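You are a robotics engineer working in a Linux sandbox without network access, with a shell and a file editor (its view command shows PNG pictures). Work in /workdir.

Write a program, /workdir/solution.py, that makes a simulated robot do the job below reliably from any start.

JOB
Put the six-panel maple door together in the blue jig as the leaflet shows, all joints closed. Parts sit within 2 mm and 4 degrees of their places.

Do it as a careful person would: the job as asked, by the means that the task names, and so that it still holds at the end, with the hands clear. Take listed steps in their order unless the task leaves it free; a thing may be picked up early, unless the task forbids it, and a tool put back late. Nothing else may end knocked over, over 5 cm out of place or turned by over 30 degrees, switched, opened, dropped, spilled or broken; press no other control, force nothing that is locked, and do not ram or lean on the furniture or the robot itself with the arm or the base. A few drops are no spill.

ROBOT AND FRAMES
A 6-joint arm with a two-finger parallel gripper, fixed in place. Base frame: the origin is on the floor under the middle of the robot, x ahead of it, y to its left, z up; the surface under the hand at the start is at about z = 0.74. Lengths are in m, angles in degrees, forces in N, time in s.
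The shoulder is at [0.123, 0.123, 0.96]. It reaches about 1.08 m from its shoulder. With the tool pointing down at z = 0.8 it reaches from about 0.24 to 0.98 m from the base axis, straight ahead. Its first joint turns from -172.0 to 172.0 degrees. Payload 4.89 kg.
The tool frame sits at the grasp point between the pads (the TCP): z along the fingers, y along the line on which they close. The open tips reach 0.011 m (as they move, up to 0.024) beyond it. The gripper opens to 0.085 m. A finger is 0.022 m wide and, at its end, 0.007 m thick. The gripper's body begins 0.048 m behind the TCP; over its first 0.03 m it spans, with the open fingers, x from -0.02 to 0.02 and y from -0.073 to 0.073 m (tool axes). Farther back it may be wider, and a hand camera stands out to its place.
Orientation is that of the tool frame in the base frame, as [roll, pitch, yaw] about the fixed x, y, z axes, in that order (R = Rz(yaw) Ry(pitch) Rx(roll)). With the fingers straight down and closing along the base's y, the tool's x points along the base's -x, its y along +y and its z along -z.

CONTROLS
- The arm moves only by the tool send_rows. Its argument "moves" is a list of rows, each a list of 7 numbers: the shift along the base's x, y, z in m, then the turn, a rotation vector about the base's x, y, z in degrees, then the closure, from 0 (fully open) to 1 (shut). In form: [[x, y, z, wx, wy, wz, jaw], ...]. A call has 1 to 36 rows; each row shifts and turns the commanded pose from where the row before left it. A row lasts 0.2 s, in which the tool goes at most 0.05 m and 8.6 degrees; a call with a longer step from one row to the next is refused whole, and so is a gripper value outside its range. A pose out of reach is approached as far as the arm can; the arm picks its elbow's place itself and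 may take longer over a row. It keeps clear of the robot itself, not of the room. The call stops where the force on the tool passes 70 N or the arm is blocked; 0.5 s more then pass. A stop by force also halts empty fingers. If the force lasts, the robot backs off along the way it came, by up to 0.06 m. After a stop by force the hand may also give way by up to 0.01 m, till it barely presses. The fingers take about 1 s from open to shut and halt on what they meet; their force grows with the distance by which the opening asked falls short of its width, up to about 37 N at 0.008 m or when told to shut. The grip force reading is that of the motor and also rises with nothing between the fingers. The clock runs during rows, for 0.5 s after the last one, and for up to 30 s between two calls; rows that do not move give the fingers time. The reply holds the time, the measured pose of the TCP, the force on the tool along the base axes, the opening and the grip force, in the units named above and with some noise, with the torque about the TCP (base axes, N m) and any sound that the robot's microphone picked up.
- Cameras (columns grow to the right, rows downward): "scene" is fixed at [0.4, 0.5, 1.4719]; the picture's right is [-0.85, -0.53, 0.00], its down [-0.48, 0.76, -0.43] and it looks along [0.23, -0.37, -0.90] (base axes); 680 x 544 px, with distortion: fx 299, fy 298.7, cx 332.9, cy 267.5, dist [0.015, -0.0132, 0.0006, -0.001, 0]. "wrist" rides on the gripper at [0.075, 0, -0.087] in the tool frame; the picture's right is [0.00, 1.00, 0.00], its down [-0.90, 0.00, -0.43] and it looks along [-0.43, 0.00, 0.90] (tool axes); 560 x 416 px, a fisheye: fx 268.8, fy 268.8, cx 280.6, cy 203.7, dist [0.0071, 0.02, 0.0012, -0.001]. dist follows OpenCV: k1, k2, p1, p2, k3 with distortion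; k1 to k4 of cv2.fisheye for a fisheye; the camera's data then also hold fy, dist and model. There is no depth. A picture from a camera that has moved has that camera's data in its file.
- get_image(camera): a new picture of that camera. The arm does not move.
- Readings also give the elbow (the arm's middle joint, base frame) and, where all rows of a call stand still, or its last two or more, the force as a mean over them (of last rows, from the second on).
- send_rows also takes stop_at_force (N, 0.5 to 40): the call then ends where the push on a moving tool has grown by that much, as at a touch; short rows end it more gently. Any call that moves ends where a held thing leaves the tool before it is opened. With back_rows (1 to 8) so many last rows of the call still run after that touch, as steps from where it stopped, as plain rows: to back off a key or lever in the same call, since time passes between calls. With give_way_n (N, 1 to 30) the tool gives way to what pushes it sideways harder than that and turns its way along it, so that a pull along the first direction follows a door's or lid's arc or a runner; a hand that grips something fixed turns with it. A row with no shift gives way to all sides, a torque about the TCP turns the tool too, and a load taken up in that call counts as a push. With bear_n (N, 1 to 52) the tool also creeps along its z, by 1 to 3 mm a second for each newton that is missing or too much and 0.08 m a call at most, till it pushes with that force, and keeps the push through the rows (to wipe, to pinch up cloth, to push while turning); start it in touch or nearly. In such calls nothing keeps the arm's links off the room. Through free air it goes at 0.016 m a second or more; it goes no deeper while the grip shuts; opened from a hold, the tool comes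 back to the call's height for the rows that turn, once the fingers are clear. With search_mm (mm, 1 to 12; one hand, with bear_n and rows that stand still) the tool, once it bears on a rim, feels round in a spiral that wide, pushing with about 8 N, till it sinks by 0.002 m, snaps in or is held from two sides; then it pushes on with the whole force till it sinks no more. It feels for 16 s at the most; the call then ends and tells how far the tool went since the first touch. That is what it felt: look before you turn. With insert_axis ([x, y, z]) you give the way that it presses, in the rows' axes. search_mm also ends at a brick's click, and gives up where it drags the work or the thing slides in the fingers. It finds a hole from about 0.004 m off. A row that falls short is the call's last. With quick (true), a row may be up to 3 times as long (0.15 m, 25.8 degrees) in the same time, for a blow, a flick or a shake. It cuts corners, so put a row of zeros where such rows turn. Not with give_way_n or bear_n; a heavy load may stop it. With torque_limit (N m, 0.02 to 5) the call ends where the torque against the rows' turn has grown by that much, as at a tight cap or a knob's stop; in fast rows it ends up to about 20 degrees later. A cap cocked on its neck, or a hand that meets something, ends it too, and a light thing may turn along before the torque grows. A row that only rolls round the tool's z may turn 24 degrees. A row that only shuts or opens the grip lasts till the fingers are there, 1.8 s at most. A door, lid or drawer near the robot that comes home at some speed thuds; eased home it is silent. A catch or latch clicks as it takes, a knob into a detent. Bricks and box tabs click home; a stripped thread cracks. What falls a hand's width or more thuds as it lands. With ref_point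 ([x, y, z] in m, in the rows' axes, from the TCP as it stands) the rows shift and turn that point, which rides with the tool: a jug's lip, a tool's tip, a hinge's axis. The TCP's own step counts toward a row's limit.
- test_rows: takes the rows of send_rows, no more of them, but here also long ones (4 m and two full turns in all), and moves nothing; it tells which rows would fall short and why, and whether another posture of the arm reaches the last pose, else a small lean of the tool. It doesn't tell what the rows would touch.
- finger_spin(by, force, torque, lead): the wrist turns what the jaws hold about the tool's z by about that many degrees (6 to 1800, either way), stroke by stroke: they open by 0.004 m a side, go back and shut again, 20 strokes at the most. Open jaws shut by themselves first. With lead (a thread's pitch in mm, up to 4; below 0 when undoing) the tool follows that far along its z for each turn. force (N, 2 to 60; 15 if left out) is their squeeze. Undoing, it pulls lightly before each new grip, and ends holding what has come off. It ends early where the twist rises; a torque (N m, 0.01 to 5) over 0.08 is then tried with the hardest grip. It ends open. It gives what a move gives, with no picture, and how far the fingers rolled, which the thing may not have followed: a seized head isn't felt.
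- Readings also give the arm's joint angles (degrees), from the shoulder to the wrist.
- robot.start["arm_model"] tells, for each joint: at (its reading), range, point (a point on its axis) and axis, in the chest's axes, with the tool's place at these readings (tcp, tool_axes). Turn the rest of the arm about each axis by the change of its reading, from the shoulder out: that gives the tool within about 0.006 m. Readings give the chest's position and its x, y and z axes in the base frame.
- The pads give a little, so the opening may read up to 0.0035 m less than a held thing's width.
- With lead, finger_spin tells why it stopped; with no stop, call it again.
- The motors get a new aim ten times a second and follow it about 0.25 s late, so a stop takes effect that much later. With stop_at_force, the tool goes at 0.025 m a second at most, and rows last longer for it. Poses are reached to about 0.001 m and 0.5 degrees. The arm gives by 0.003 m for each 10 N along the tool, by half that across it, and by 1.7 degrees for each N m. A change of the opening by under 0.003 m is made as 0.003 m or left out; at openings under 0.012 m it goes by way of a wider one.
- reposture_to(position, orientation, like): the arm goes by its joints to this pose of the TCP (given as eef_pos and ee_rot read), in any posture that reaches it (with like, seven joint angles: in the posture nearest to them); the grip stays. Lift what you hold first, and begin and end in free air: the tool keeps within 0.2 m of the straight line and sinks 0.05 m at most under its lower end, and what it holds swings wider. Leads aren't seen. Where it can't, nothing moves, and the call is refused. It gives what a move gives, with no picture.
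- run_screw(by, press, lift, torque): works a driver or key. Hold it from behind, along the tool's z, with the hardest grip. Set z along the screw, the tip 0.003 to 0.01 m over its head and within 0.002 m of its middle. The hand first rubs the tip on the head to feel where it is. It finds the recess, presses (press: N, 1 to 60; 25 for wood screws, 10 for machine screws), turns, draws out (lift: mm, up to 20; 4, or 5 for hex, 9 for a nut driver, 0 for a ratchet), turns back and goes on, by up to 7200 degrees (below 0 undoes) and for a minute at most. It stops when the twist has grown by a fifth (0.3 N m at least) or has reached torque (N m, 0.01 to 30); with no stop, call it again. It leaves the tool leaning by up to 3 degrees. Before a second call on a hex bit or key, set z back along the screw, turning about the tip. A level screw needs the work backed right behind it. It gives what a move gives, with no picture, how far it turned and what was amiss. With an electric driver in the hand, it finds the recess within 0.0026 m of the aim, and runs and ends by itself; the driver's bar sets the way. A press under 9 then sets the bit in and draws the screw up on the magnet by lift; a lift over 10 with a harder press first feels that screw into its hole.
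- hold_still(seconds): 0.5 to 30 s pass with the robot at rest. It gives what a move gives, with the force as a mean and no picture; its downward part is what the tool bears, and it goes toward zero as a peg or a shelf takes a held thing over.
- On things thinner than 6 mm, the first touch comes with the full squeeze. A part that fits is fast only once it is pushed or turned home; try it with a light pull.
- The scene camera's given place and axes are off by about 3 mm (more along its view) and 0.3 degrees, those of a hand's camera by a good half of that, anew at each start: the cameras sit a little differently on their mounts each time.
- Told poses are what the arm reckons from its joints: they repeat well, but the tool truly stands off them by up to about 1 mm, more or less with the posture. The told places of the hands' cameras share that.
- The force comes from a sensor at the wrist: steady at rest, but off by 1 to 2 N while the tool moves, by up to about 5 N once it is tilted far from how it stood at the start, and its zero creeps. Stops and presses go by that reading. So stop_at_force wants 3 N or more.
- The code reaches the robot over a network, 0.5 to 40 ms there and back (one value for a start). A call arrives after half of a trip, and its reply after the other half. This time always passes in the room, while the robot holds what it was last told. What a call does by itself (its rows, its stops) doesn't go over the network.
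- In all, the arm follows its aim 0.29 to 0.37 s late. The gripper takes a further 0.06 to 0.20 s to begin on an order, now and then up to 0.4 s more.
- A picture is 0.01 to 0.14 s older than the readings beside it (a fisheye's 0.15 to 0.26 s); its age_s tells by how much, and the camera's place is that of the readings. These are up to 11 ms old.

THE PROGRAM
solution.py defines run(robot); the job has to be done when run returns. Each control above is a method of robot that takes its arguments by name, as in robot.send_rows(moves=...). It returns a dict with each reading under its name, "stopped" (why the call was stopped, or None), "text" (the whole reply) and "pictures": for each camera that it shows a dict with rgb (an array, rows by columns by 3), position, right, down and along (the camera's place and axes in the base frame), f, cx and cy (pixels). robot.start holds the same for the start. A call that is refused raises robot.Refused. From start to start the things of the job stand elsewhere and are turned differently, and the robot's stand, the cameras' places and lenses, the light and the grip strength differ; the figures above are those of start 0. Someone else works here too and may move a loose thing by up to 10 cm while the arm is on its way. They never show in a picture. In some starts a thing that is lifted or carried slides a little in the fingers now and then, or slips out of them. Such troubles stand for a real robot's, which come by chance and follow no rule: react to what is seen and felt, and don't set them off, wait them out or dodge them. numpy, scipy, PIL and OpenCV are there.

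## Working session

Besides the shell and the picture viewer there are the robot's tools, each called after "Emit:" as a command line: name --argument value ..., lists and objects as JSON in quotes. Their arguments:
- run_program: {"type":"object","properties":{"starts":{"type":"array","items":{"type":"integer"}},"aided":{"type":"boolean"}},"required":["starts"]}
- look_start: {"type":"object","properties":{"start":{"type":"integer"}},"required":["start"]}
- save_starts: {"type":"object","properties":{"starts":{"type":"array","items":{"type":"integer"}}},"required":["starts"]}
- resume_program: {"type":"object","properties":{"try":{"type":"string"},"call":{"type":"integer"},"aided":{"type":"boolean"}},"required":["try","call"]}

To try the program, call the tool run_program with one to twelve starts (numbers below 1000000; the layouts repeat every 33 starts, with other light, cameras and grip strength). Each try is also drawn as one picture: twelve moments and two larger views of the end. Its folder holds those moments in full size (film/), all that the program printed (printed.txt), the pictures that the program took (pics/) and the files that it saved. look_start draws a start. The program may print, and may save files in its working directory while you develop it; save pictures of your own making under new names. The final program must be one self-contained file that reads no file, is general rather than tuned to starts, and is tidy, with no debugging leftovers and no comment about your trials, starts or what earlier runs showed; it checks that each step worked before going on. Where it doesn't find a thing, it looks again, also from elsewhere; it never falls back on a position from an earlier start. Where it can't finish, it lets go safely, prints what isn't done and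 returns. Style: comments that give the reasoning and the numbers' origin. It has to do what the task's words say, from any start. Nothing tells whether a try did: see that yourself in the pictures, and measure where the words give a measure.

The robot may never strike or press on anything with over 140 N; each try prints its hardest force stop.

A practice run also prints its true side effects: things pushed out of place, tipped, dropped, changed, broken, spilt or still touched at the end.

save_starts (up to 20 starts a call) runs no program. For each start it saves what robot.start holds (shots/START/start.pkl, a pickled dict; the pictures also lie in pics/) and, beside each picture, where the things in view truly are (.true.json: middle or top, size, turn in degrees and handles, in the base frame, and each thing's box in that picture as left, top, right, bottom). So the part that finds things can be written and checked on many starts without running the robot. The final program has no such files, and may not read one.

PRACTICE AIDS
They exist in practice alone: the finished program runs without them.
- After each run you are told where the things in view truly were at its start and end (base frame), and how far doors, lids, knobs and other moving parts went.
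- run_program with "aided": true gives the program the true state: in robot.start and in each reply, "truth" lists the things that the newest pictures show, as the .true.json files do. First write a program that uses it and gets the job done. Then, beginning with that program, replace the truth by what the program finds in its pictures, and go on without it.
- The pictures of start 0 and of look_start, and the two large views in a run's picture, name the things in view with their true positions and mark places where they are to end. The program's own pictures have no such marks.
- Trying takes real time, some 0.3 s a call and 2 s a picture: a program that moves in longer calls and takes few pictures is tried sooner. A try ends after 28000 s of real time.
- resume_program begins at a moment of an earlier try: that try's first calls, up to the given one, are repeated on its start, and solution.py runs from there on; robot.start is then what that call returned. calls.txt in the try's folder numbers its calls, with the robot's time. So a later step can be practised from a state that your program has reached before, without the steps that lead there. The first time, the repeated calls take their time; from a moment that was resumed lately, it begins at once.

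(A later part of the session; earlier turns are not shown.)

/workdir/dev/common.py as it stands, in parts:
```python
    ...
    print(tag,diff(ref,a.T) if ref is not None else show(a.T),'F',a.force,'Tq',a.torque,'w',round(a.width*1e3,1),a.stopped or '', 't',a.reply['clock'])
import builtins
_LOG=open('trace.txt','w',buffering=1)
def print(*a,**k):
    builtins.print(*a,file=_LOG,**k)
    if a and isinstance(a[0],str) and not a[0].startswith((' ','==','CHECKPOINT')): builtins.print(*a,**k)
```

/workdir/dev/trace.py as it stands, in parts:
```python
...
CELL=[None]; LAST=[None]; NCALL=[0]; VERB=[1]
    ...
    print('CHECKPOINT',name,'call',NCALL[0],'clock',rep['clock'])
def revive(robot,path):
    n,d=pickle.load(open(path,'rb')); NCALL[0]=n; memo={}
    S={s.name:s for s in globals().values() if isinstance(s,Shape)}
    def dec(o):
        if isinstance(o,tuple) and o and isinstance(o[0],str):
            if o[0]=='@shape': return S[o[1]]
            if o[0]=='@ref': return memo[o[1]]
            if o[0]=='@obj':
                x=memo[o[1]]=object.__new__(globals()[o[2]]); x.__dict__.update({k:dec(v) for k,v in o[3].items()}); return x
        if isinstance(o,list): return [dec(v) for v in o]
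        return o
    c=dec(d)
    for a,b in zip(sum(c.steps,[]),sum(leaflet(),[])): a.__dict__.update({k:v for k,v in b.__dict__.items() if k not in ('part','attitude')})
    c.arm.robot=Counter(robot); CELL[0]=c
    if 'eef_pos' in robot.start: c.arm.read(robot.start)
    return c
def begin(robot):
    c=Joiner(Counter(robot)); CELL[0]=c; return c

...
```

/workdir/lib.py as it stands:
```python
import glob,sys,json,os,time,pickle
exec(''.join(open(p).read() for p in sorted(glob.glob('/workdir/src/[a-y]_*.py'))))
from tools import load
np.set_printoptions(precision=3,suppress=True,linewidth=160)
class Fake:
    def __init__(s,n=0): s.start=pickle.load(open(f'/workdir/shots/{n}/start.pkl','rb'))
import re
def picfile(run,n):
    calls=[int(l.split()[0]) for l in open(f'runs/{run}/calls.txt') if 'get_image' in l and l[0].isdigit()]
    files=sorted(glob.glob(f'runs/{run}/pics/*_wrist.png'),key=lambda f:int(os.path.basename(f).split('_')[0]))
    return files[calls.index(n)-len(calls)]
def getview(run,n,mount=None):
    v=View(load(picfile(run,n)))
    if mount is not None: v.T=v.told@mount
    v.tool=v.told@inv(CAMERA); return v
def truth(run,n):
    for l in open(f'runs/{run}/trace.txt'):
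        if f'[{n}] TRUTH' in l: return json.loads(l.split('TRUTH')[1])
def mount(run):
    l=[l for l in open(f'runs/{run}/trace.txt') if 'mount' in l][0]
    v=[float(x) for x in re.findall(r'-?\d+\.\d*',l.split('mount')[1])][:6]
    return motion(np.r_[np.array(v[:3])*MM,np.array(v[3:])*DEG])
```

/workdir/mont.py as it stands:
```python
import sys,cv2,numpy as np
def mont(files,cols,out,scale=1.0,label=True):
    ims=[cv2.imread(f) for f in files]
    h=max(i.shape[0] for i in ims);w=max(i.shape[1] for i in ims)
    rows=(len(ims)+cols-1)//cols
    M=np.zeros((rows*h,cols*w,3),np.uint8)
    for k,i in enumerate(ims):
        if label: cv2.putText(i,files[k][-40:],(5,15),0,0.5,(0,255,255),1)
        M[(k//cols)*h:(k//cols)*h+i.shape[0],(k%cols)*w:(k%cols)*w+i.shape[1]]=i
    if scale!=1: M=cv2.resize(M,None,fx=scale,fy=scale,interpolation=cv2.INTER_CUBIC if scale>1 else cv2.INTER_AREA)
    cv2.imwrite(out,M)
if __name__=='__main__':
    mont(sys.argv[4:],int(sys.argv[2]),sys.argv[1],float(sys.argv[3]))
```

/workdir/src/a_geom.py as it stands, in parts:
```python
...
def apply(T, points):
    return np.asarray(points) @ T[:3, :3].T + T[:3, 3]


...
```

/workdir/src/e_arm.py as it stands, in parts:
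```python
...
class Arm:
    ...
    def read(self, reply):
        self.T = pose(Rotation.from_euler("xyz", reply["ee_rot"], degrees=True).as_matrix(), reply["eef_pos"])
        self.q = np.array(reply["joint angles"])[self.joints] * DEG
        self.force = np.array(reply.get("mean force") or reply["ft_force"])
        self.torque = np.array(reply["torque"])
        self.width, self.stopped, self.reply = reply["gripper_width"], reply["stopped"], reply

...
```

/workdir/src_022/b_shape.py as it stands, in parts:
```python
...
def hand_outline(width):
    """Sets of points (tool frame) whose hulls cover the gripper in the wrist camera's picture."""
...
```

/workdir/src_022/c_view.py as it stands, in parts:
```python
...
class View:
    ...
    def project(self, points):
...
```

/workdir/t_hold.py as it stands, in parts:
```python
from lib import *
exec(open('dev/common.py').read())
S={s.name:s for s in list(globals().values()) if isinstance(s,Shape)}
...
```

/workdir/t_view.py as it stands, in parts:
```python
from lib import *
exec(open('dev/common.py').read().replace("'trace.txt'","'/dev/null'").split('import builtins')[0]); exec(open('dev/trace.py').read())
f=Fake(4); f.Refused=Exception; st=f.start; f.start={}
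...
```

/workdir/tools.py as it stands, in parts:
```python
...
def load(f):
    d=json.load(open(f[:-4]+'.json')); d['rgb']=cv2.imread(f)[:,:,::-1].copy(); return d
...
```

Emit:
run_program --starts '[33,35,36,38,39,40,43,44,45,47,48,49]' --aided true

```text
start 33: the program ran to its end; ended at 313 s after 175 calls; force stops 0; side effects: none; picture: runs/024_start33/film.png
truly, at the start (base frame, m): maple stile middle [0.65, 0.19, 0.762], turned -87.0 degrees; maple stile middle [0.52, 0.194, 0.762], turned -92.0 degrees; end rail middle [0.508, 0.56, 0.749], turned 3.0 degrees; middle rail middle [0.626, 0.596, 0.749], turned 2.0 degrees; middle rail middle [0.702, 0.578, 0.749], turned 0.0 degrees; end rail middle [0.774, 0.563, 0.749], turned -2.0 degrees; door panel middle [0.533, -0.215, 0.79], turned -90.0 degrees; door panel middle [0.573, -0.215, 0.79], turned -90.0 degrees; door panel middle [0.613, -0.215, 0.79], turned -90.0 degrees; door panel middle [0.653, -0.216, 0.79], turned -90.0 degrees; door panel middle [0.693, -0.216, 0.79], turned -90.0 degrees; door panel middle [0.733, -0.216, 0.79], turned -90.0 degrees; maple muntin middle [0.937, -0.146, 0.755], turned -32.0 degrees; maple muntin middle [0.589, -0.344, 0.755], turned 2.0 degrees; maple muntin middle [0.761, -0.356, 0.755], turned 37.0 degrees; panel holder middle [0.633, -0.216, 0.752], turned -90.0 degrees
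truly, at the end (base frame, m): maple stile middle [0.74, 0.15, 0.774], turned -90.0 degrees; maple stile middle [0.52, 0.194, 0.762], turned -92.0 degrees; end rail middle [0.508, 0.56, 0.749], turned 3.0 degrees; middle rail middle [0.83, 0.261, 0.756], turned 21.0 degrees; middle rail middle [0.704, 0.494, 0.765], turned 16.0 degrees; end rail middle [0.817, 0.535, 0.749], turned -1.0 degrees; door panel middle [0.533, -0.215, 0.79], turned -90.0 degrees; door panel middle [0.573, -0.215, 0.79], turned -90.0 degrees; door panel middle [0.613, -0.215, 0.79], turned -90.0 degrees; door panel middle [0.653, -0.216, 0.79], turned -90.0 degrees; door panel middle [0.693, -0.216, 0.79], turned -90.0 degrees; door panel middle [0.733, -0.216, 0.79], turned -90.0 degrees; maple muntin middle [0.559, 0.048, 0.755], turned 71.0 degrees; maple muntin middle [0.594, -0.33, 0.755], turned 4.0 degrees; maple muntin middle [0.713, 0.147, 0.767], turned 93.0 degrees; panel holder middle [0.633, -0.216, 0.752], turned -90.0 degrees
real trouble a rail is not where it was
skip a rail is not where it was
skip a rail is not where it was

start 35: the program ran to its end; ended at 543 s after 305 calls; force stops 0; side effects: none; picture: runs/024_start35/film.png
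truly, at the start (base frame, m): maple stile middle [0.653, 0.191, 0.762], turned -91.0 degrees; maple stile middle [0.559, 0.229, 0.762], turned -86.0 degrees; end rail middle [0.556, 0.701, 0.749], turned 4.0 degrees; middle rail middle [0.646, 0.65, 0.749], turned 10.0 degrees; middle rail middle [0.75, 0.648, 0.749], turned 5.0 degrees; end rail middle [0.847, 0.685, 0.749], turned -9.0 degrees; door panel middle [0.565, -0.12, 0.79], turned -98.0 degrees; door panel middle [0.605, -0.125, 0.79], turned -98.0 degrees; door panel middle [0.645, -0.13, 0.79], turned -98.0 degrees; door panel middle [0.684, -0.135, 0.79], turned -98.0 degrees; door panel middle [0.724, -0.14, 0.79], turned -98.0 degrees; door panel middle [0.764, -0.146, 0.79], turned -98.0 degrees; maple muntin middle [0.625, -0.294, 0.755], turned 59.0 degrees; maple muntin middle [0.846, -0.251, 0.755], turned 171.0 degrees; maple muntin middle [1.074, 0.141, 0.755], turned 150.0 degrees; panel holder middle [0.664, -0.133, 0.752], turned -98.0 degrees
truly, at the end (base frame, m): maple stile middle [0.79, 0.25, 0.774], turned -90.0 degrees; maple stile middle [0.559, 0.23, 0.762], turned -86.0 degrees; end rail middle [0.79, 0.468, 0.877], turned -89.0 degrees; middle rail middle [0.79, 0.323, 0.877], turned 90.0 degrees; middle rail middle [0.789, 0.178, 0.877], turned 90.0 degrees; end rail middle [0.79, 0.033, 0.877], turned 90.0 degrees; door panel middle [0.565, -0.12, 0.79], turned -97.0 degrees; door panel middle [0.605, -0.125, 0.79], turned -97.0 degrees; door panel middle [0.645, -0.13, 0.79], turned -97.0 degrees; door panel middle [0.748, 0.406, 0.77], turned 90.0 degrees; door panel middle [0.727, -0.119, 0.79], turned -97.0 degrees; door panel middle [0.633, 0.255, 0.743], turned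 -169.0 degrees; maple muntin middle [0.605, 0.206, 0.755], turned 80.0 degrees; maple muntin middle [0.667, 0.34, 0.749], turned 0.0 degrees; maple muntin middle [0.642, 0.149, 0.755], turned 88.0 degrees; panel holder middle [0.664, -0.133, 0.752], turned -97.0 degrees
FAILED ValueError('min() iterable argument is empty') at call 305

start 36: the program ran to its end; ended at 688 s after 374 calls; force stops 0; side effects: frame muntin is still touched; picture: runs/024_start36/film.png
truly, at the start (base frame, m): maple stile middle [0.671, 0.239, 0.762], turned -90.0 degrees; maple stile middle [0.605, 0.302, 0.762], turned -83.0 degrees; end rail middle [0.584, 0.704, 0.749], turned -11.0 degrees; middle rail middle [0.671, 0.665, 0.749], turned 2.0 degrees; middle rail middle [0.742, 0.687, 0.749], turned -4.0 degrees; end rail middle [0.838, 0.656, 0.749], turned 14.0 degrees; door panel middle [0.607, -0.078, 0.79], turned -103.0 degrees; door panel middle [0.646, -0.087, 0.79], turned -103.0 degrees; door panel middle [0.685, -0.096, 0.79], turned -103.0 degrees; door panel middle [0.724, -0.105, 0.79], turned -103.0 degrees; door panel middle [0.763, -0.114, 0.79], turned -103.0 degrees; door panel middle [0.802, -0.123, 0.79], turned -103.0 degrees; maple muntin middle [0.997, 0.129, 0.755], turned -14.0 degrees; maple muntin middle [0.583, -0.286, 0.755], turned 136.0 degrees; maple muntin middle [0.82, -0.298, 0.755], turned 49.0 degrees
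truly, at the end (base frame, m): 
a muntin is not where it was; trying again
real trouble no free way for the arm
skip no free way for the arm

start 38: the program ran to its end; ended at 530 s after 309 calls; force stops 0; side effects: none; picture: runs/024_start38/film.png
truly, at the start (base frame, m): maple stile middle [0.655, 0.277, 0.762], turned 90.0 degrees; maple stile middle [0.587, 0.24, 0.762], turned -82.0 degrees; end rail middle [0.584, 0.685, 0.749], turned 5.0 degrees; middle rail middle [0.672, 0.647, 0.749], turned -7.0 degrees; middle rail middle [0.762, 0.669, 0.749], turned -5.0 degrees; end rail middle [0.85, 0.69, 0.749], turned -5.0 degrees; door panel middle [0.565, -0.113, 0.79], turned -87.0 degrees; door panel middle [0.605, -0.11, 0.79], turned -87.0 degrees; door panel middle [0.645, -0.108, 0.79], turned -87.0 degrees; door panel middle [0.685, -0.106, 0.79], turned -87.0 degrees; door panel middle [0.725, -0.103, 0.79], turned -87.0 degrees; door panel middle [0.765, -0.101, 0.79], turned -87.0 degrees; maple muntin middle [0.94, 0.063, 0.755], turned 155.0 degrees; maple muntin middle [0.615, -0.245, 0.755], turned -103.0 degrees; maple muntin middle [0.829, -0.29, 0.755], turned 134.0 degrees; panel holder middle [0.665, -0.107, 0.752], turned -87.0 degrees
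truly, at the end (base frame, m): maple stile middle [0.79, 0.251, 0.774], turned 90.0 degrees; maple stile middle [0.587, 0.24, 0.762], turned -82.0 degrees; end rail middle [0.789, 0.468, 0.877], turned -90.0 degrees; middle rail middle [0.79, 0.323, 0.877], turned 90.0 degrees; middle rail middle [0.79, 0.178, 0.877], turned 90.0 degrees; end rail middle [0.789, 0.033, 0.877], turned 90.0 degrees; door panel middle [0.565, -0.113, 0.79], turned -87.0 degrees; door panel middle [0.602, -0.11, 0.79], turned -87.0 degrees; door panel middle [0.645, -0.108, 0.79], turned -86.0 degrees; door panel middle [0.626, -0.179, 0.796], turned -81.0 degrees; door panel middle [0.724, -0.098, 0.79], turned -87.0 degrees; door panel middle [0.767, -0.109, 0.79], turned -87.0 degrees; maple muntin middle [0.866, 0.119, 0.749], turned 74.0 degrees; maple muntin middle [0.613, -0.249, 0.755], turned -104.0 degrees; maple muntin middle [0.727, 0.001, 0.755], turned -81.0 degrees; panel holder middle [0.665, -0.107, 0.752], turned -87.0 degrees
real trouble a muntin is not where it was
skip a muntin is not where it was

start 39: the program ran to its end; ended at 209 s after 109 calls; force stops 0; side effects: none; picture: runs/024_start39/film.png
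truly, at the start (base frame, m): maple stile middle [0.576, 0.148, 0.762], turned 79.0 degrees; maple stile middle [0.445, 0.119, 0.762], turned -88.0 degrees; end rail middle [0.474, 0.512, 0.749], turned 2.0 degrees; middle rail middle [0.568, 0.53, 0.749], turned 2.0 degrees; middle rail middle [0.641, 0.507, 0.749], turned 2.0 degrees; end rail middle [0.723, 0.546, 0.749], turned -10.0 degrees; door panel middle [0.516, -0.21, 0.79], turned -118.0 degrees; door panel middle [0.551, -0.229, 0.79], turned -118.0 degrees; door panel middle [0.586, -0.248, 0.79], turned -118.0 degrees; door panel middle [0.622, -0.267, 0.79], turned -118.0 degrees; door panel middle [0.657, -0.286, 0.79], turned -118.0 degrees; door panel middle [0.692, -0.304, 0.79], turned -118.0 degrees; maple muntin middle [0.889, -0.095, 0.755], turned 75.0 degrees; maple muntin middle [0.923, -0.228, 0.755], turned -179.0 degrees; maple muntin middle [0.794, -0.432, 0.755], turned 164.0 degrees
truly, at the end (base frame, m): maple stile middle [0.69, 0.1, 0.774], turned 90.0 degrees; maple stile middle [0.445, 0.119, 0.762], turned -88.0 degrees; end rail middle [0.474, 0.512, 0.749], turned 2.0 degrees; middle rail middle [0.569, 0.53, 0.749], turned 2.0 degrees; middle rail middle [0.901, 0.029, 0.749], turned -84.0 degrees; end rail middle [0.742, -0.146, 0.774], turned 180.0 degrees; door panel middle [0.516, -0.21, 0.79], turned -118.0 degrees; door panel middle [0.551, -0.229, 0.79], turned -118.0 degrees; door panel middle [0.586, -0.248, 0.79], turned -118.0 degrees; door panel middle [0.622, -0.267, 0.79], turned -118.0 degrees; door panel middle [0.65, -0.299, 0.79], turned -118.0 degrees; door panel middle [0.692, -0.305, 0.79], turned -118.0 degrees; maple muntin middle [0.89,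 -0.095, 0.755], turned 74.0 degrees; maple muntin middle [0.923, -0.228, 0.755], turned -179.0 degrees; maple muntin middle [0.794, -0.432, 0.755], turned 164.0 degrees; frame leaflet middle [0.911, 0.366, 0.873], turned -95.0 degrees
real trouble the arm was stopped: stopped in row 6: the held thing left the tool; the commanded pose is now the measured one
skip the arm was stopped: stopped in row 6: the held thing left the tool; the commanded pose is now the measured one

start 40: the program ran to its end; ended at 551 s after 311 calls; force stops 0; side effects: none; picture: runs/024_start40/film.png
truly, at the start (base frame, m): maple stile middle [0.598, 0.185, 0.762], turned -86.0 degrees; maple stile middle [0.523, 0.199, 0.762], turned -96.0 degrees; end rail middle [0.517, 0.641, 0.749], turned -6.0 degrees; middle rail middle [0.616, 0.603, 0.749], turned -10.0 degrees; middle rail middle [0.709, 0.602, 0.749], turned -4.0 degrees; end rail middle [0.79, 0.654, 0.749], turned 3.0 degrees; door panel middle [0.589, -0.217, 0.79], turned -89.0 degrees; door panel middle [0.629, -0.216, 0.79], turned -89.0 degrees; door panel middle [0.669, -0.215, 0.79], turned -89.0 degrees; door panel middle [0.709, -0.214, 0.79], turned -89.0 degrees; door panel middle [0.749, -0.213, 0.79], turned -89.0 degrees; door panel middle [0.789, -0.212, 0.79], turned -89.0 degrees; maple muntin middle [0.959, 0.058, 0.755], turned -23.0 degrees; maple muntin middle [0.836, -0.364, 0.755], turned -47.0 degrees; maple muntin middle [0.938, -0.099, 0.755], turned -151.0 degrees
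truly, at the end (base frame, m): 
a rail is not where it was; trying again

start 43: the program ran to its end; ended at 503 s after 291 calls; force stops 0; side effects: none; picture: runs/024_start43/film.png
truly, at the start (base frame, m): maple stile middle [0.646, 0.227, 0.762], turned 84.0 degrees; maple stile middle [0.553, 0.213, 0.762], turned -96.0 degrees; end rail middle [0.525, 0.628, 0.749], turned -7.0 degrees; middle rail middle [0.61, 0.679, 0.749], turned -6.0 degrees; middle rail middle [0.685, 0.692, 0.749], turned -3.0 degrees; end rail middle [0.765, 0.708, 0.749], turned 1.0 degrees; door panel middle [0.544, -0.15, 0.79], turned -93.0 degrees; door panel middle [0.584, -0.151, 0.79], turned -93.0 degrees; door panel middle [0.624, -0.153, 0.79], turned -93.0 degrees; door panel middle [0.664, -0.155, 0.79], turned -93.0 degrees; door panel middle [0.704, -0.157, 0.79], turned -93.0 degrees; door panel middle [0.744, -0.159, 0.79], turned -93.0 degrees; maple muntin middle [0.968, -0.037, 0.755], turned -168.0 degrees; maple muntin middle [0.581, -0.311, 0.755], turned 136.0 degrees; maple muntin middle [0.811, -0.286, 0.755], turned 31.0 degrees; panel holder middle [0.644, -0.154, 0.752], turned -93.0 degrees
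truly, at the end (base frame, m):

start 44: the program ran to its end; ended at 126 s after 66 calls; force stops 0; side effects: none; picture: runs/024_start44/film.png
truly, at the start (base frame, m): maple stile middle [0.682, 0.188, 0.762], turned -85.0 degrees; maple stile middle [0.584, 0.184, 0.762], turned -97.0 degrees; end rail middle [0.565, 0.62, 0.749], turned 2.0 degrees; middle rail middle [0.675, 0.612, 0.749], turned -3.0 degrees; middle rail middle [0.744, 0.6, 0.749], turned 1.0 degrees; end rail middle [0.823, 0.601, 0.749], turned -2.0 degrees; door panel middle [0.572, -0.224, 0.79], turned -79.0 degrees; door panel middle [0.611, -0.217, 0.79], turned -79.0 degrees; door panel middle [0.65, -0.209, 0.79], turned -79.0 degrees; door panel middle [0.69, -0.201, 0.79], turned -79.0 degrees; door panel middle [0.729, -0.193, 0.79], turned -79.0 degrees; door panel middle [0.768, -0.185, 0.79], turned -79.0 degrees; maple muntin middle [0.937, -0.152, 0.755], turned 87.0 degrees; maple muntin middle [0.71, -0.404, 0.755], turned 171.0 degrees; maple muntin middle [0.958, 0.122, 0.755], turned -83.0 degrees; panel holder middle [0.67, -0.205, 0.752], turned -79.0 degrees
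truly, at the end (base frame, m): maple stile middle [0.79, 0.2, 0.774], turned -90.0 degrees; maple stile middle [0.584, 0.184, 0.762], turned -97.0 degrees; end rail middle [0.565, 0.62, 0.749], turned 2.0 degrees; middle rail middle [0.675, 0.612, 0.749], turned -3.0 degrees; middle rail middle [0.744, 0.6, 0.749], turned 1.0 degrees; end rail middle [0.815, 0.601, 0.749], turned -15.0 degrees; door panel middle [0.572, -0.224, 0.79], turned -79.0 degrees; door panel middle [0.611, -0.217, 0.79], turned -79.0 degrees; door panel middle [0.65, -0.209, 0.79], turned -79.0 degrees; door panel middle [0.69, -0.201, 0.79], turned -79.0 degrees; door panel middle [0.729, -0.193, 0.79], turned -79.0 degrees; door panel middle [0.768, -0.185, 0.79], turned -79.0 degrees; maple muntin middle [0.937, -0.152, 0.755], turned 87.0 degrees; maple muntin middle [0.71, -0.404, 0.755], turned 171.0 degrees; frame leaflet middle [0.987, 0.465, 0.873], turned -86.0 degrees
real trouble the arm was stopped: stopped in row 8: the held thing left the tool; the commanded pose is now the measured one
skip the arm was stopped: stopped in row 8: the held thing left the tool; the commanded pose is now the measured one

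start 45: the program ran to its end; ended at 817 s after 446 calls; force stops 0; side effects: frame panel on the floor; picture: runs/024_start45/film.png
truly, at the start (base frame, m): maple stile middle [0.62, 0.199, 0.762], turned -86.0 degrees; maple stile middle [0.536, 0.197, 0.762], turned -86.0 degrees; end rail middle [0.536, 0.601, 0.749], turned 3.0 degrees; middle rail middle [0.614, 0.614, 0.749], turned -6.0 degrees; middle rail middle [0.709, 0.601, 0.749], turned -12.0 degrees; end rail middle [0.815, 0.638, 0.749], turned -12.0 degrees; door panel middle [0.511, -0.123, 0.79], turned -105.0 degrees; door panel middle [0.549, -0.133, 0.79], turned -105.0 degrees; door panel middle [0.588, -0.143, 0.79], turned -105.0 degrees; door panel middle [0.627, -0.153, 0.79], turned -105.0 degrees; door panel middle [0.665, -0.163, 0.79], turned -105.0 degrees; door panel middle [0.704, -0.174, 0.79], turned -105.0 degrees; maple muntin middle [0.917, -0.01, 0.755], turned 164.0 degrees; maple muntin middle [0.789, -0.304, 0.755], turned 55.0 degrees; maple muntin middle [0.656, -0.267, 0.755], turned 4.0 degrees; panel holder middle [0.607, -0.148, 0.752], turned -105.0 degrees
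truly, at the end (base frame, m): maple stile middle [0.74, 0.2, 0.774], turned -90.0 degrees; maple stile middle [0.561, 0.152, 0.759], turned -78.0 degrees; end rail middle [0.74, 0.417, 0.877], turned -90.0 degrees; middle rail middle [0.74, 0.272, 0.877], turned 90.0 degrees; middle rail middle [0.74, 0.127, 0.877], turned 90.0 degrees; end rail middle [0.74, -0.018, 0.877], turned 90.0 degrees; door panel middle [0.276, -0.113, 0.003], turned -109.0 degrees; door panel middle [0.549, -0.134, 0.79], turned -104.0 degrees; door panel middle [0.718, 0.11, 0.811], turned 91.0 degrees; door panel middle [0.74, 0.344, 0.829], turned -90.0 degrees; door panel middle [0.74, 0.199, 0.829], turned -90.0 degrees; maple muntin middle [0.755, -0.274, 0.749], turned 59.0 degrees; maple muntin middle [0.632, 0.155, 0.749], turned 176.0 degrees; panel holder middle [0.607, -0.15, 0.752], turned -104.0 degrees

start 47: the program ran to its end; ended at 547 s after 308 calls; force stops 0; side effects: none; picture: runs/024_start47/film.png
truly, at the start (base frame, m): maple stile middle [0.68, 0.139, 0.762], turned 90.0 degrees; maple stile middle [0.585, 0.173, 0.762], turned -99.0 degrees; end rail middle [0.592, 0.58, 0.749], turned -3.0 degrees; middle rail middle [0.672, 0.501, 0.749], turned 1.0 degrees; middle rail middle [0.76, 0.582, 0.749], turned -1.0 degrees; end rail middle [0.858, 0.609, 0.749], turned -19.0 degrees; door panel middle [0.581, -0.222, 0.79], turned -107.0 degrees; door panel middle [0.619, -0.233, 0.79], turned -107.0 degrees; door panel middle [0.657, -0.245, 0.79], turned -107.0 degrees; door panel middle [0.696, -0.257, 0.79], turned -107.0 degrees; door panel middle [0.734, -0.269, 0.79], turned -107.0 degrees; door panel middle [0.772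, -0.28, 0.79], turned -107.0 degrees; maple muntin middle [0.901, 0.102, 0.755], turned 30.0 degrees; maple muntin middle [0.726, -0.437, 0.755], turned -42.0 degrees; maple muntin middle [0.969, -0.197, 0.755], turned -104.0 degrees
truly, at the end (base frame, m): maple stile middle [0.79, 0.15, 0.774], turned 90.0 degrees; maple stile middle [0.585, 0.173, 0.762], turned -99.0 degrees; middle rail middle [0.79, 0.077, 0.877], turned 90.0 degrees; end rail middle [0.79, -0.067, 0.877], turned 90.0 degrees; door panel middle [0.581, -0.222, 0.79], turned -107.0 degrees; door panel middle [0.619, -0.233, 0.79], turned -107.0 degrees; door panel middle [0.657, -0.245, 0.79], turned -107.0 degrees; door panel middle [0.73, -0.212, 0.796], turned -99.0 degrees; door panel middle [0.735, -0.274, 0.79], turned -107.0 degrees; door panel middle [0.667, 0.167, 0.743], turned 99.0 degrees; maple muntin middle [0.888, 0.101, 0.749], turned 47.0 degrees; maple muntin middle [0.765, 0.15, 0.767], turned 84.0 degrees; maple muntin middle [0.645, 0.018, 0.755], turned -104.0 degrees; panel holder middle [0.677, -0.251, 0.752], turned -107.0 degrees
real trouble the arm was stopped: stopped in row 6: the held thing left the tool; the commanded pose is now the measured one
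real trouble a muntin is not where it was
skip a muntin is not where it was

start 48: the program ran to its end; ended at 537 s after 305 calls; force stops 0; side effects: none; picture: runs/024_start48/film.png
truly, at the start (base frame, m): maple stile middle [0.621, 0.202, 0.762], turned -95.0 degrees; maple stile middle [0.547, 0.183, 0.762], turned -89.0 degrees; end rail middle [0.534, 0.607, 0.749], turned 4.0 degrees; middle rail middle [0.62, 0.606, 0.749], turned -8.0 degrees; middle rail middle [0.697, 0.623, 0.749], turned 0.0 degrees; end rail middle [0.775, 0.627, 0.749], turned -8.0 degrees; door panel middle [0.494, -0.17, 0.79], turned -89.0 degrees; door panel middle [0.534, -0.17, 0.79], turned -89.0 degrees; door panel middle [0.574, -0.169, 0.79], turned -89.0 degrees; door panel middle [0.614, -0.169, 0.79], turned -89.0 degrees; door panel middle [0.654, -0.169, 0.79], turned -89.0 degrees; door panel middle [0.694, -0.168, 0.79], turned -89.0 degrees; maple muntin middle [0.704, -0.328, 0.755], turned -128.0 degrees; maple muntin middle [0.542, -0.352, 0.755], turned 129.0 degrees; maple muntin middle [0.864, -0.011, 0.755], turned 135.0 degrees
truly, at the end (base frame, m): maple stile middle [0.74, 0.199, 0.774], turned -90.0 degrees; maple stile middle [0.547, 0.183, 0.762], turned -89.0 degrees; end rail middle [0.74, 0.416, 0.877], turned -90.0 degrees; middle rail middle [0.74, 0.271, 0.877], turned 90.0 degrees; middle rail middle [0.74, 0.127, 0.877], turned 90.0 degrees; end rail middle [0.74, -0.018, 0.877], turned 91.0 degrees; door panel middle [0.494, -0.17, 0.79], turned -89.0 degrees; door panel middle [0.534, -0.17, 0.79], turned -89.0 degrees; door panel middle [0.572, -0.17, 0.79], turned -89.0 degrees; door panel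 middle [0.595, -0.148, 0.797], turned -90.0 degrees; door panel middle [0.707, -0.05, 0.796], turned -177.0 degrees; door panel middle [0.722, 0.3, 0.807], turned 85.0 degrees; maple muntin middle [0.706, -0.288, 0.755], turned -100.0 degrees; maple muntin middle [0.548, -0.35, 0.755], turned 123.0 degrees; maple muntin middle [0.665, 0.266, 0.755], turned -85.0 degrees; panel holder middle [0.594, -0.169, 0.752], turned -89.0 degrees

start 49: the program ran to its end; ended at 720 s after 415 calls; force stops 0; side effects: none; picture: runs/024_start49/film.png
truly, at the start (base frame, m): maple stile middle [0.669, 0.154, 0.762], turned -101.0 degrees; maple stile middle [0.568, 0.177, 0.762], turned -88.0 degrees; end rail middle [0.559, 0.597, 0.749], turned 4.0 degrees; middle rail middle [0.665, 0.58, 0.749], turned 1.0 degrees; middle rail middle [0.738, 0.569, 0.749], turned -2.0 degrees; end rail middle [0.842, 0.575, 0.749], turned 9.0 degrees; door panel middle [0.555, -0.216, 0.79], turned -88.0 degrees; door panel middle [0.595, -0.215, 0.79], turned -88.0 degrees; door panel middle [0.634, -0.213, 0.79], turned -88.0 degrees; door panel middle [0.674, -0.212, 0.79], turned -88.0 degrees; door panel middle [0.714, -0.211, 0.79], turned -88.0 degrees; door panel middle [0.754, -0.209, 0.79], turned -88.0 degrees; maple muntin middle [0.982, -0.183, 0.755], turned 86.0 degrees; maple muntin middle [0.684, -0.422, 0.755], turned 76.0 degrees; maple muntin middle [0.907, -0.375, 0.755], turned -1.0 degrees
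truly, at the end (base frame, m): maple stile middle [0.79, 0.15, 0.774], turned -90.0 degrees; maple stile middle [0.567, 0.177, 0.762], turned -88.0 degrees; end rail middle [0.79, 0.368, 0.877], turned -90.0 degrees; middle rail middle [0.79, 0.223, 0.877], turned 90.0 degrees; middle rail middle [0.789, 0.078, 0.877], turned 90.0 degrees; end rail middle [0.789, -0.067, 0.877], turned 90.0 degrees; door panel middle [0.555, -0.216, 0.79], turned -88.0 degrees; door panel middle [0.627, -0.1, 0.743], turned -102.0 degrees; door panel middle [0.699, 0.069, 0.75], turned 177.0 degrees; door panel middle [0.79, 0.296, 0.829], turned -90.0 degrees; door panel middle [0.79, 0.151, 0.829], turned -90.0 degrees; door panel middle [0.79, 0.006, 0.829], turned -90.0 degrees; maple muntin middle [0.602, 0.252, 0.749], turned -86.0 degrees; maple muntin middle [0.718, -0.198, 0.779], turned 81.0 degrees; maple muntin middle [0.904, -0.395, 0.749], turned 17.0 degrees; panel holder middle [0.654, -0.213, 0.752], turned -88.0 degrees
FAILED ValueError('min() iterable argument is empty') at call 415
```

```bash
cd /workdir; for r in runs/024_*; do grep -H LANDED $r/trace.txt | sed 's/runs.024_start//; s/.trace.txt:  LANDED//' | cut -c1-140; done; tail -25 runs/024_start36/trace.txt | grep -v TRUTH | cut -c1-220
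```

```text
33 middle rail t 3.6 from [307.  29. 109.] [([344.0, 36.0, 26.0], 16.0, 79, [0.735, 0.794])]
33 middle rail t 7.9 from [ 73.   0. 186.] [([72.0, 29.0, 217.0], 97.0, 42, [0.871, 1.043])]
33 muntin t 5.6 from [-146.   31.  274.] [([-102.0, 181.0, 15.0], 71.0, 0, [0.74, 0.77])]
33 muntin t 6.3 from [  1.  33. 281.] [([-3.0, 27.0, 27.0], 93.0, 0, [0.752, 0.782])]
33 muntin t 3.0 from [-461.  146.  141.] [([-480.0, 146.0, 15.0], 4.0, 0, [0.74, 0.77])]
35 panel t 5.2 from [-154.   74.  332.] []
35 panel t 2.9 from [-355.   62.  179.] []
35 panel t 5.0 from [-61.  66. 296.] []
35 muntin t 7.7 from [-145.   31.  274.] []
36 muntin t 8.0 from [-144.   31.  281.] []
38 panel t 2.0 from [-351.   25.  160.] [([-363.0, 225.0, 50.0], -87.0, 0, [0.748, 0.831])]
38 panel t 1.9 from [-354.   65.  160.] [([-344.0, 68.0, 50.0], -87.0, 4, [0.748, 0.832])]
38 panel t 3.7 from [-345.  154.  353.] [([-360.0, 188.0, 50.0], -87.0, 4, [0.748, 0.832])]
38 muntin t 3.8 from [-195.  -62.  320.] [([-131.0, -76.0, 9.0], 74.0, 90, [0.74, 0.759])]
38 muntin t 6.2 from [-57. 118. 321.] [([-249.0, 63.0, 15.0], -81.0, 180, [0.74, 0.77])]
39 end rail t 6.6 from [-158.   -3.  221.] [([413.0, 217.0, 9.0], 2.0, 90, [0.74, 0.759])]
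39 middle rail t 6.8 from [-71.   0. 234.] [([-70.0, -211.0, 9.0], -84.0, 90, [0.74, 0.759])]
40 panel t 6.8 from [-145.   25.  301.] [([278.0, 27.0, 61.0], -89.0, 23, [0.74, 0.862])]
40 panel t 2.4 from [-411.   -5.  136.] [([-405.0, -10.0, 50.0], -88.0, 0, [0.748, 0.831])]
40 panel t 3.2 from [-403.   61.  272.] [([-430.0, 62.0, 65.0], -89.0, 15, [0.764, 0.846])]
40 muntin t 7.8 from [-145.   17.  271.] []
40 muntin t 3.3 from [-221. -139.  153.] []
40 muntin t 2.8 from [-564.  -96.  202.] []
43 panel t 4.0 from [-245.   81.  292.] []
43 panel t 1.5 from [-408.   35.  110.] []
43 panel t 4.8 from [-113.   50.  267.] []
43 muntin t 5.2 from [-251. -163.  170.] []
43 muntin t 6.5 from [-13.  30. 376.] []
43 muntin t 3.5 from [-489.  146.  147.] []
45 muntin t 3.8 from [-171.  -51.  280.] [([-154.0, -107.0, 9.0], 99.0, 90, [0.74, 0.759])]
45 muntin t 2.2 from [-504.  -49.  119.] [([-473.0, -15.0, 9.0], 59.0, 90, [0.74, 0.759])]
45 muntin t 6.5 from [  4. 104. 242.] [([-154.0, -107.0, 9.0], 99.0, 90, [0.74, 0.759])]
45 panel t 5.4 from [-146.   25.  308.] [([-89.0, 22.0, 71.0], 91.0, 90, [0.752, 0.871])]
45 panel t 2.6 from [-321.  184.  119.] [([-332.0, 188.0, 50.0], -105.0, 3, [0.748, 0.832])]
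45 panel t 2.6 from [-302.  291.  142.] [([-313.0, 464.0, -737.0], -109.0, 90, [0.0, 0.006])]
45 stile t 4.9 from [ -0.  -0. 314.] [([-48.0, 179.0, 19.0], -78.0, 119, [0.74, 0.778])]
47 panel t 3.9 from [-242.   89.  292.] [([17.0, 123.0, 3.0], 99.0, 90, [0.74, 0.746])]
47 panel t 6.3 from [-419.   57.  103.] [([-423.0, 57.0, 49.0], -107.0, 0, [0.748, 0.831])]
47 panel t 3.1 from [-406.   95.  280.] [([-362.0, 60.0, 55.0], -99.0, 39, [0.739, 0.854])]
47 muntin t 3.1 from [ -48. -111.  139.] [([-49.0, -98.0, 9.0], 47.0, 90, [0.74, 0.759])]
47 muntin t 8.2 from [  0.  32. 281.] [([-0.0, 25.0, 27.0], 84.0, 0, [0.752, 0.782])]
48 panel t 8.0 from [-146.   25.  301.] [([101.0, 18.0, 67.0], 85.0, 166, [0.752, 0.862])]
48 panel t 4.2 from [-86.  39. 261.] [([-249.0, 33.0, 56.0], -177.0, 90, [0.74, 0.852])]
48 panel t 2.9 from [-328.  117.  129.] [([-347.0, 145.0, 57.0], -90.0, 28, [0.758, 0.837])]
48 muntin t 5.7 from [-145.   31.  275.] [([67.0, 75.0, 15.0], -85.0, 0, [0.74, 0.77])]
48 muntin t 3.2 from [-457.   49.  112.] [([-487.0, 34.0, 15.0], -100.0, 0, [0.74, 0.77])]
48 muntin t 1.5 from [-552.  198.   75.] [([-549.0, 192.0, 15.0], 123.0, 0, [0.74, 0.77])]
49 muntin t 2.6 from [-514. -111.   82.] [([-545.0, -115.0, 9.0], 17.0, 90, [0.74, 0.759])]
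49 muntin t 4.5 from [-286.   68.  228.] [([-348.0, 71.0, 39.0], 81.0, 0, [0.764, 0.794])]
49 muntin t 8.2 from [145.  17. 271.] []
49 panel t 7.8 from [-144.   26.  300.] []
   [352] OFF door panel [0.646, -0.087, 0.79] -103.0 0 [-2. -7.  0.]
   [352] OFF door panel [0.685, -0.096, 0.79] -103.0 0 [1. 5. 0.]
   [352] fit rest_fit<confirm<check<pick<dr muntin [-0.12  0.1  -0.21][-0.   -0.   -0.05] sup 0.93 n 119 sc 0.79 sig [0.1 0.  0.2][0.  0.  0.1]
   [353] pick<drop_one<f<guarded err [ 0.  -1.2 -0.6] F [-0.4  0.2  1.2] Tq [-0.02 -0.05  0.02] w 36.8  
   [354] pick<drop_one<f<guarded err [ 0.  -1.1 -0.7] F [-0.4  0.2  1.1] Tq [-0.01 -0.07  0.01] w 18.9  
   [355] carry<carry<pick<drop_one<f err [ 0.1 -0.4 -0.7] part [-548.7  -29.3   74.8] F [-0.4 -0.1  0. ] Tq [ 0.05 -0.07 -0.01] w 18.9  
   [358] DROP muntin at [0.7591, 0.1064, 1.0457]
   [360] withdraw<drop_one<f<guarded err [-0.   0.2 -0.1] F [-0.8 -0.5 -0.2] Tq [ 0.07 -0.11 -0.01] w 0.0  
  LANDED muntin t 8.0 from [-144.   31.  281.] []
CHECKPOINT d0 call 363 clock 667.4
   [365] pick<drop_one<f<guarded err [-0.3 -0.1  0.1] F [-0.4 -0.2  0.8] Tq [ 0.   -0.04 -0.  ] w 36.8  
   [368] fit rest_fit<confirm<check<pick<dr muntin [ 0.01  0.05 -0.37][-0.    0.   -0.07] sup 0.96 n 123 sc 0.83 sig [0.1 0.  0.3][0.  0.  0.1]
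   [369] pick<drop_one<f<guarded err [ 0.1 -0.8  0.1] F [ 0.3 -0.9  1.3] Tq [0.14 0.07 0.  ] w 36.8  
   [370] fit rest_fit<confirm<check<pick<dr muntin [-0.11  0.35 -0.52][0.   0.   0.01] sup 0.90 n 117 sc 0.73 sig [0.1 0.  0.2][0.  0.  0.1]
   [371] pick<drop_one<f<guarded err [ 0.1 -1.3 -0.2] F [-0.3 -0.6  1.4] Tq [ 0.11 -0.06  0.01] w 36.8  
   [372] pick<drop_one<f<guarded err [ 0.1 -1.3 -0.2] F [-0.2 -0.6  1.5] Tq [ 0.09 -0.05  0.01] w 18.9  
   [373] carry<carry<pick<drop_one<f err [ 0.4 -0.6 -0.2] part [-474.4  175.2   75. ] F [ 0.1 -0.5  0.3] Tq [ 0.14  0.01 -0.04] w 18.9  
   [374] withdraw<travel<insert<drop_on err [ 0.7 -0.6 -0.3] part [-474.1  175.2  124.9] F [ 0.3 -0.5  0.6] Tq [ 0.1   0.04 -0.03] w 18.9  
real trouble no free way for the arm
skip no free way for the arm
```

```bash
cd /workdir; cat > t_drop.py <<'EOF'
from lib import *
exec(open('dev/common.py').read().split('import builtins')[0])
_src=open('dev/trace.py').read(); exec(_src[_src.index('def revive'):_src.index('def begin')]); NCALL=[0]; CELL=[None]
Counter=lambda r:r
class Nobody: start={}
def mask_hand(v,width):
    hand = np.zeros(v.valid.shape, np.uint8)
    for points in hand_outline(width):
        cv2.fillConvexPoly(hand, cv2.convexHull(v.project(apply(v.tool, points)).astype(np.int32)), 1)
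    v.valid[cv2.dilate(hand, np.ones((9, 9))) > 0] = 0
def drops(pat='runs/024_*/e?.pkl'):
    for f in sorted(glob.glob(pat)):
        run=f.split('/')[1]; k=f[-5]; e=pickle.load(open(f,'rb'))
        c=revive(Nobody(),f'runs/{run}/d{k}.pkl'); vs=[]
        for n in e['views']:
            try: v=getview(run,n,c.mount)
            except ValueError: continue
            mask_hand(v,0.0); vs.append(v)
        yield run[9:]+'_'+k,c,e,vs
if __name__=='__main__':
    for name,c,e,vs in drops():
        for i,v in enumerate(vs): cv2.imwrite(f'view/d_{name}_{i}.png',v.rgb.astype(np.uint8)[:,:,::-1])
        print(name,e['shape'],len(vs),end='; ')
EOF
python3 t_drop.py; python3 mont.py view/a.png 4 0.85 view/d_{45_3_1,45_6_1,47_2_1,47_4_1,48_0_1,48_1_1,48_2_1,40_0_1,40_2_1,49_1_1,33_2_1,38_3_1}.png
```

```text
33_1 middle rail 3; 33_2 middle rail 3; 33_4 muntin 3; 33_5 muntin 3; 33_6 muntin 3; 35_0 panel 1; 35_1 panel 1; 35_2 panel 1; 35_3 muntin 1; 36_0 muntin 1; 38_0 panel 3; 38_1 panel 3; 38_2 panel 3; 38_3 muntin 3; 38_4 muntin 3; 39_0 end rail 3; 39_1 middle rail 3; 40_0 panel 3; 40_1 panel 3; 40_2 panel 3; 40_3 muntin 1; 40_4 muntin 1; 40_5 muntin 1; 43_0 panel 1; 43_1 panel 1; 43_2 panel 1; 43_3 muntin 1; 43_4 muntin 1; 43_5 muntin 1; 45_0 muntin 3; 45_1 muntin 3; 45_2 muntin 3; 45_3 panel 3; 45_4 panel 3; 45_5 panel 1; 45_6 stile 3; 47_0 panel 3; 47_1 panel 3; 47_2 panel 3; 47_3 muntin 3; 47_4 muntin 3; 48_0 panel 3; 48_1 panel 3; 48_2 panel 3; 48_3 muntin 3; 48_4 muntin 3; 48_5 muntin 3; 49_0 muntin 3; 49_1 muntin 3; 49_2 muntin 1; 49_3 panel 1; 
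```

View /workdir/view/a.png

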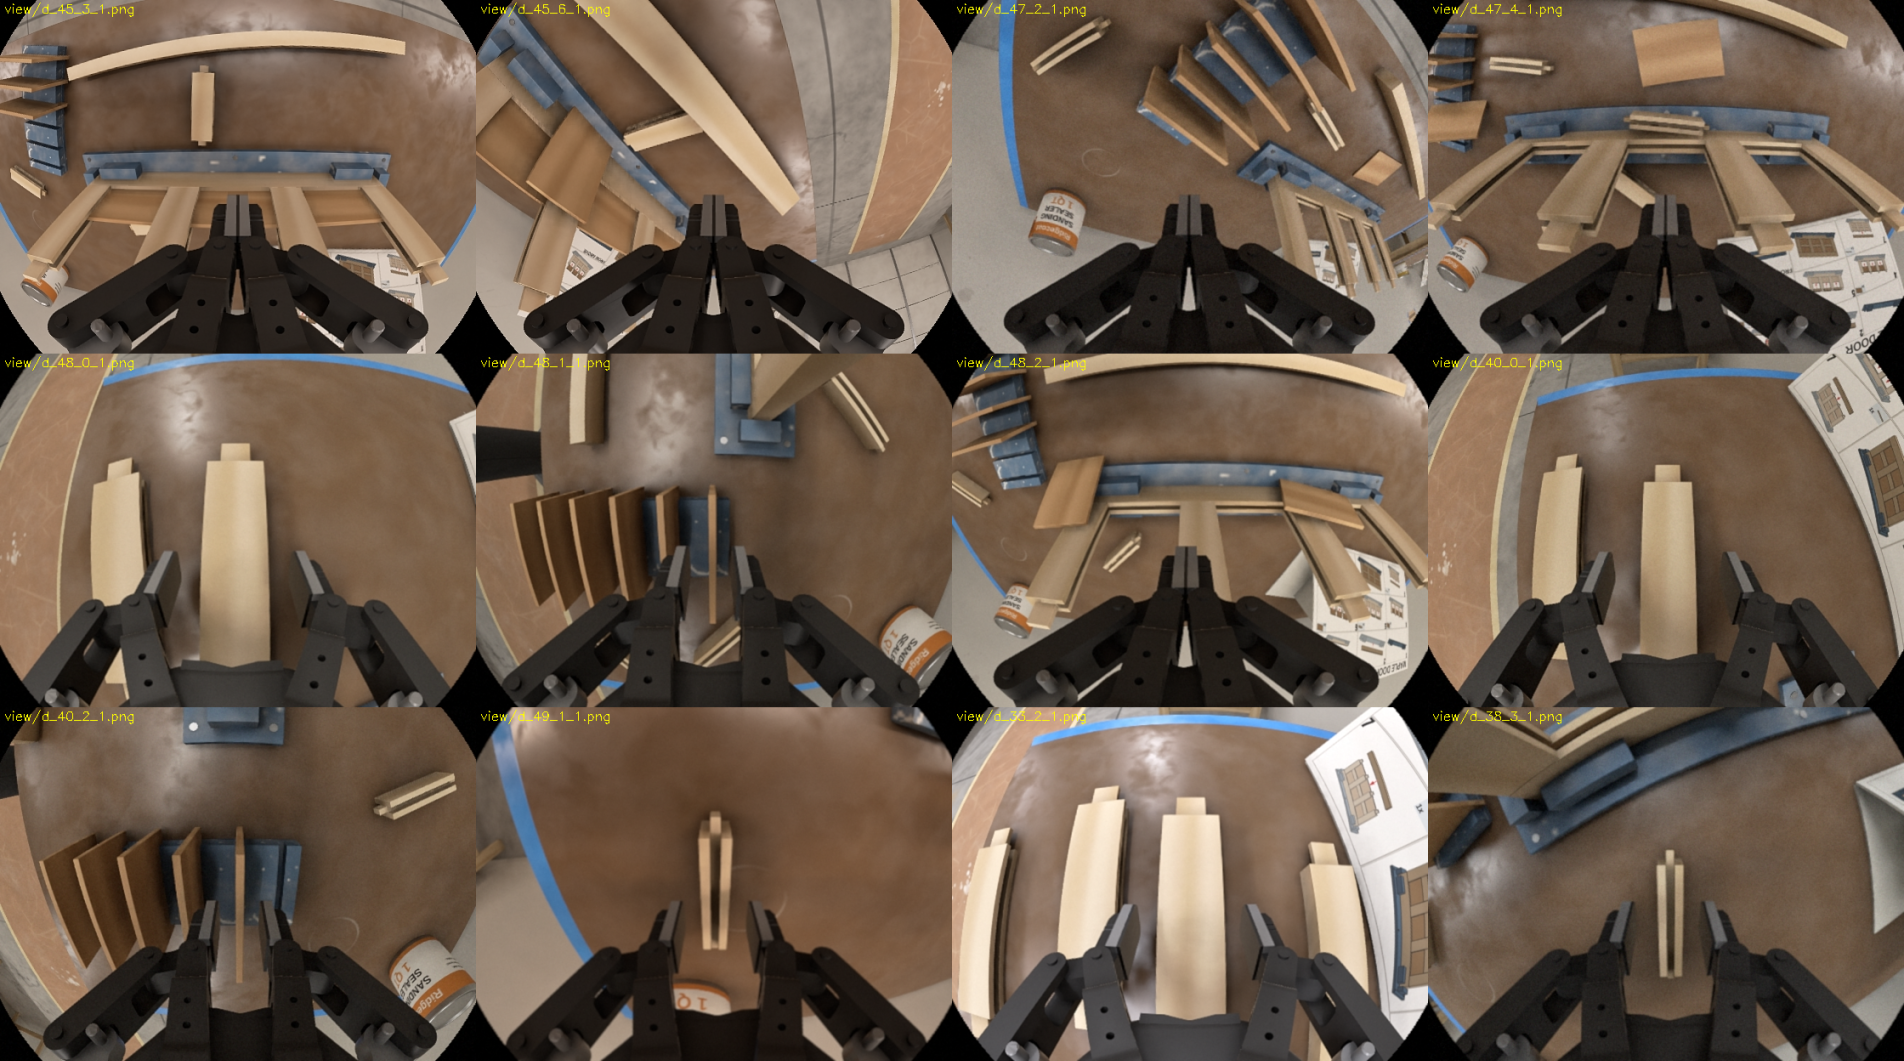

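```bash
cd /workdir; ls runs/024_start48/pics | head -8; ls runs/024_start48/pics/*.png | wc -l; grep -c get_image runs/024_start48/calls.txt; ls runs/024_start48/pics | tail -4; grep -n get_image runs/024_start48/calls.txt | tail -2
sed -i "s#pics/\*_wrist.png#pics/*.png#" lib.py; python3 t_drop.py >/dev/null; python3 mont.py view/a.png 4 0.85 view/d_{45_3_1,45_6_1,47_2_1,47_4_1,48_0_1,48_1_1,48_2_1,40_0_1,40_2_1,49_1_1,33_2_1,38_3_1}.png
```

```text
000_scene.json
000_scene.png
000_wrist.json
000_wrist.png
002_wrist.json
002_wrist.png
005_wrist.json
005_wrist.png
85
83
338_wrist.json
338_wrist.png
340_wrist.json
340_wrist.png
303:303 531.6 s get_image
305:305 537.0 s get_image
```

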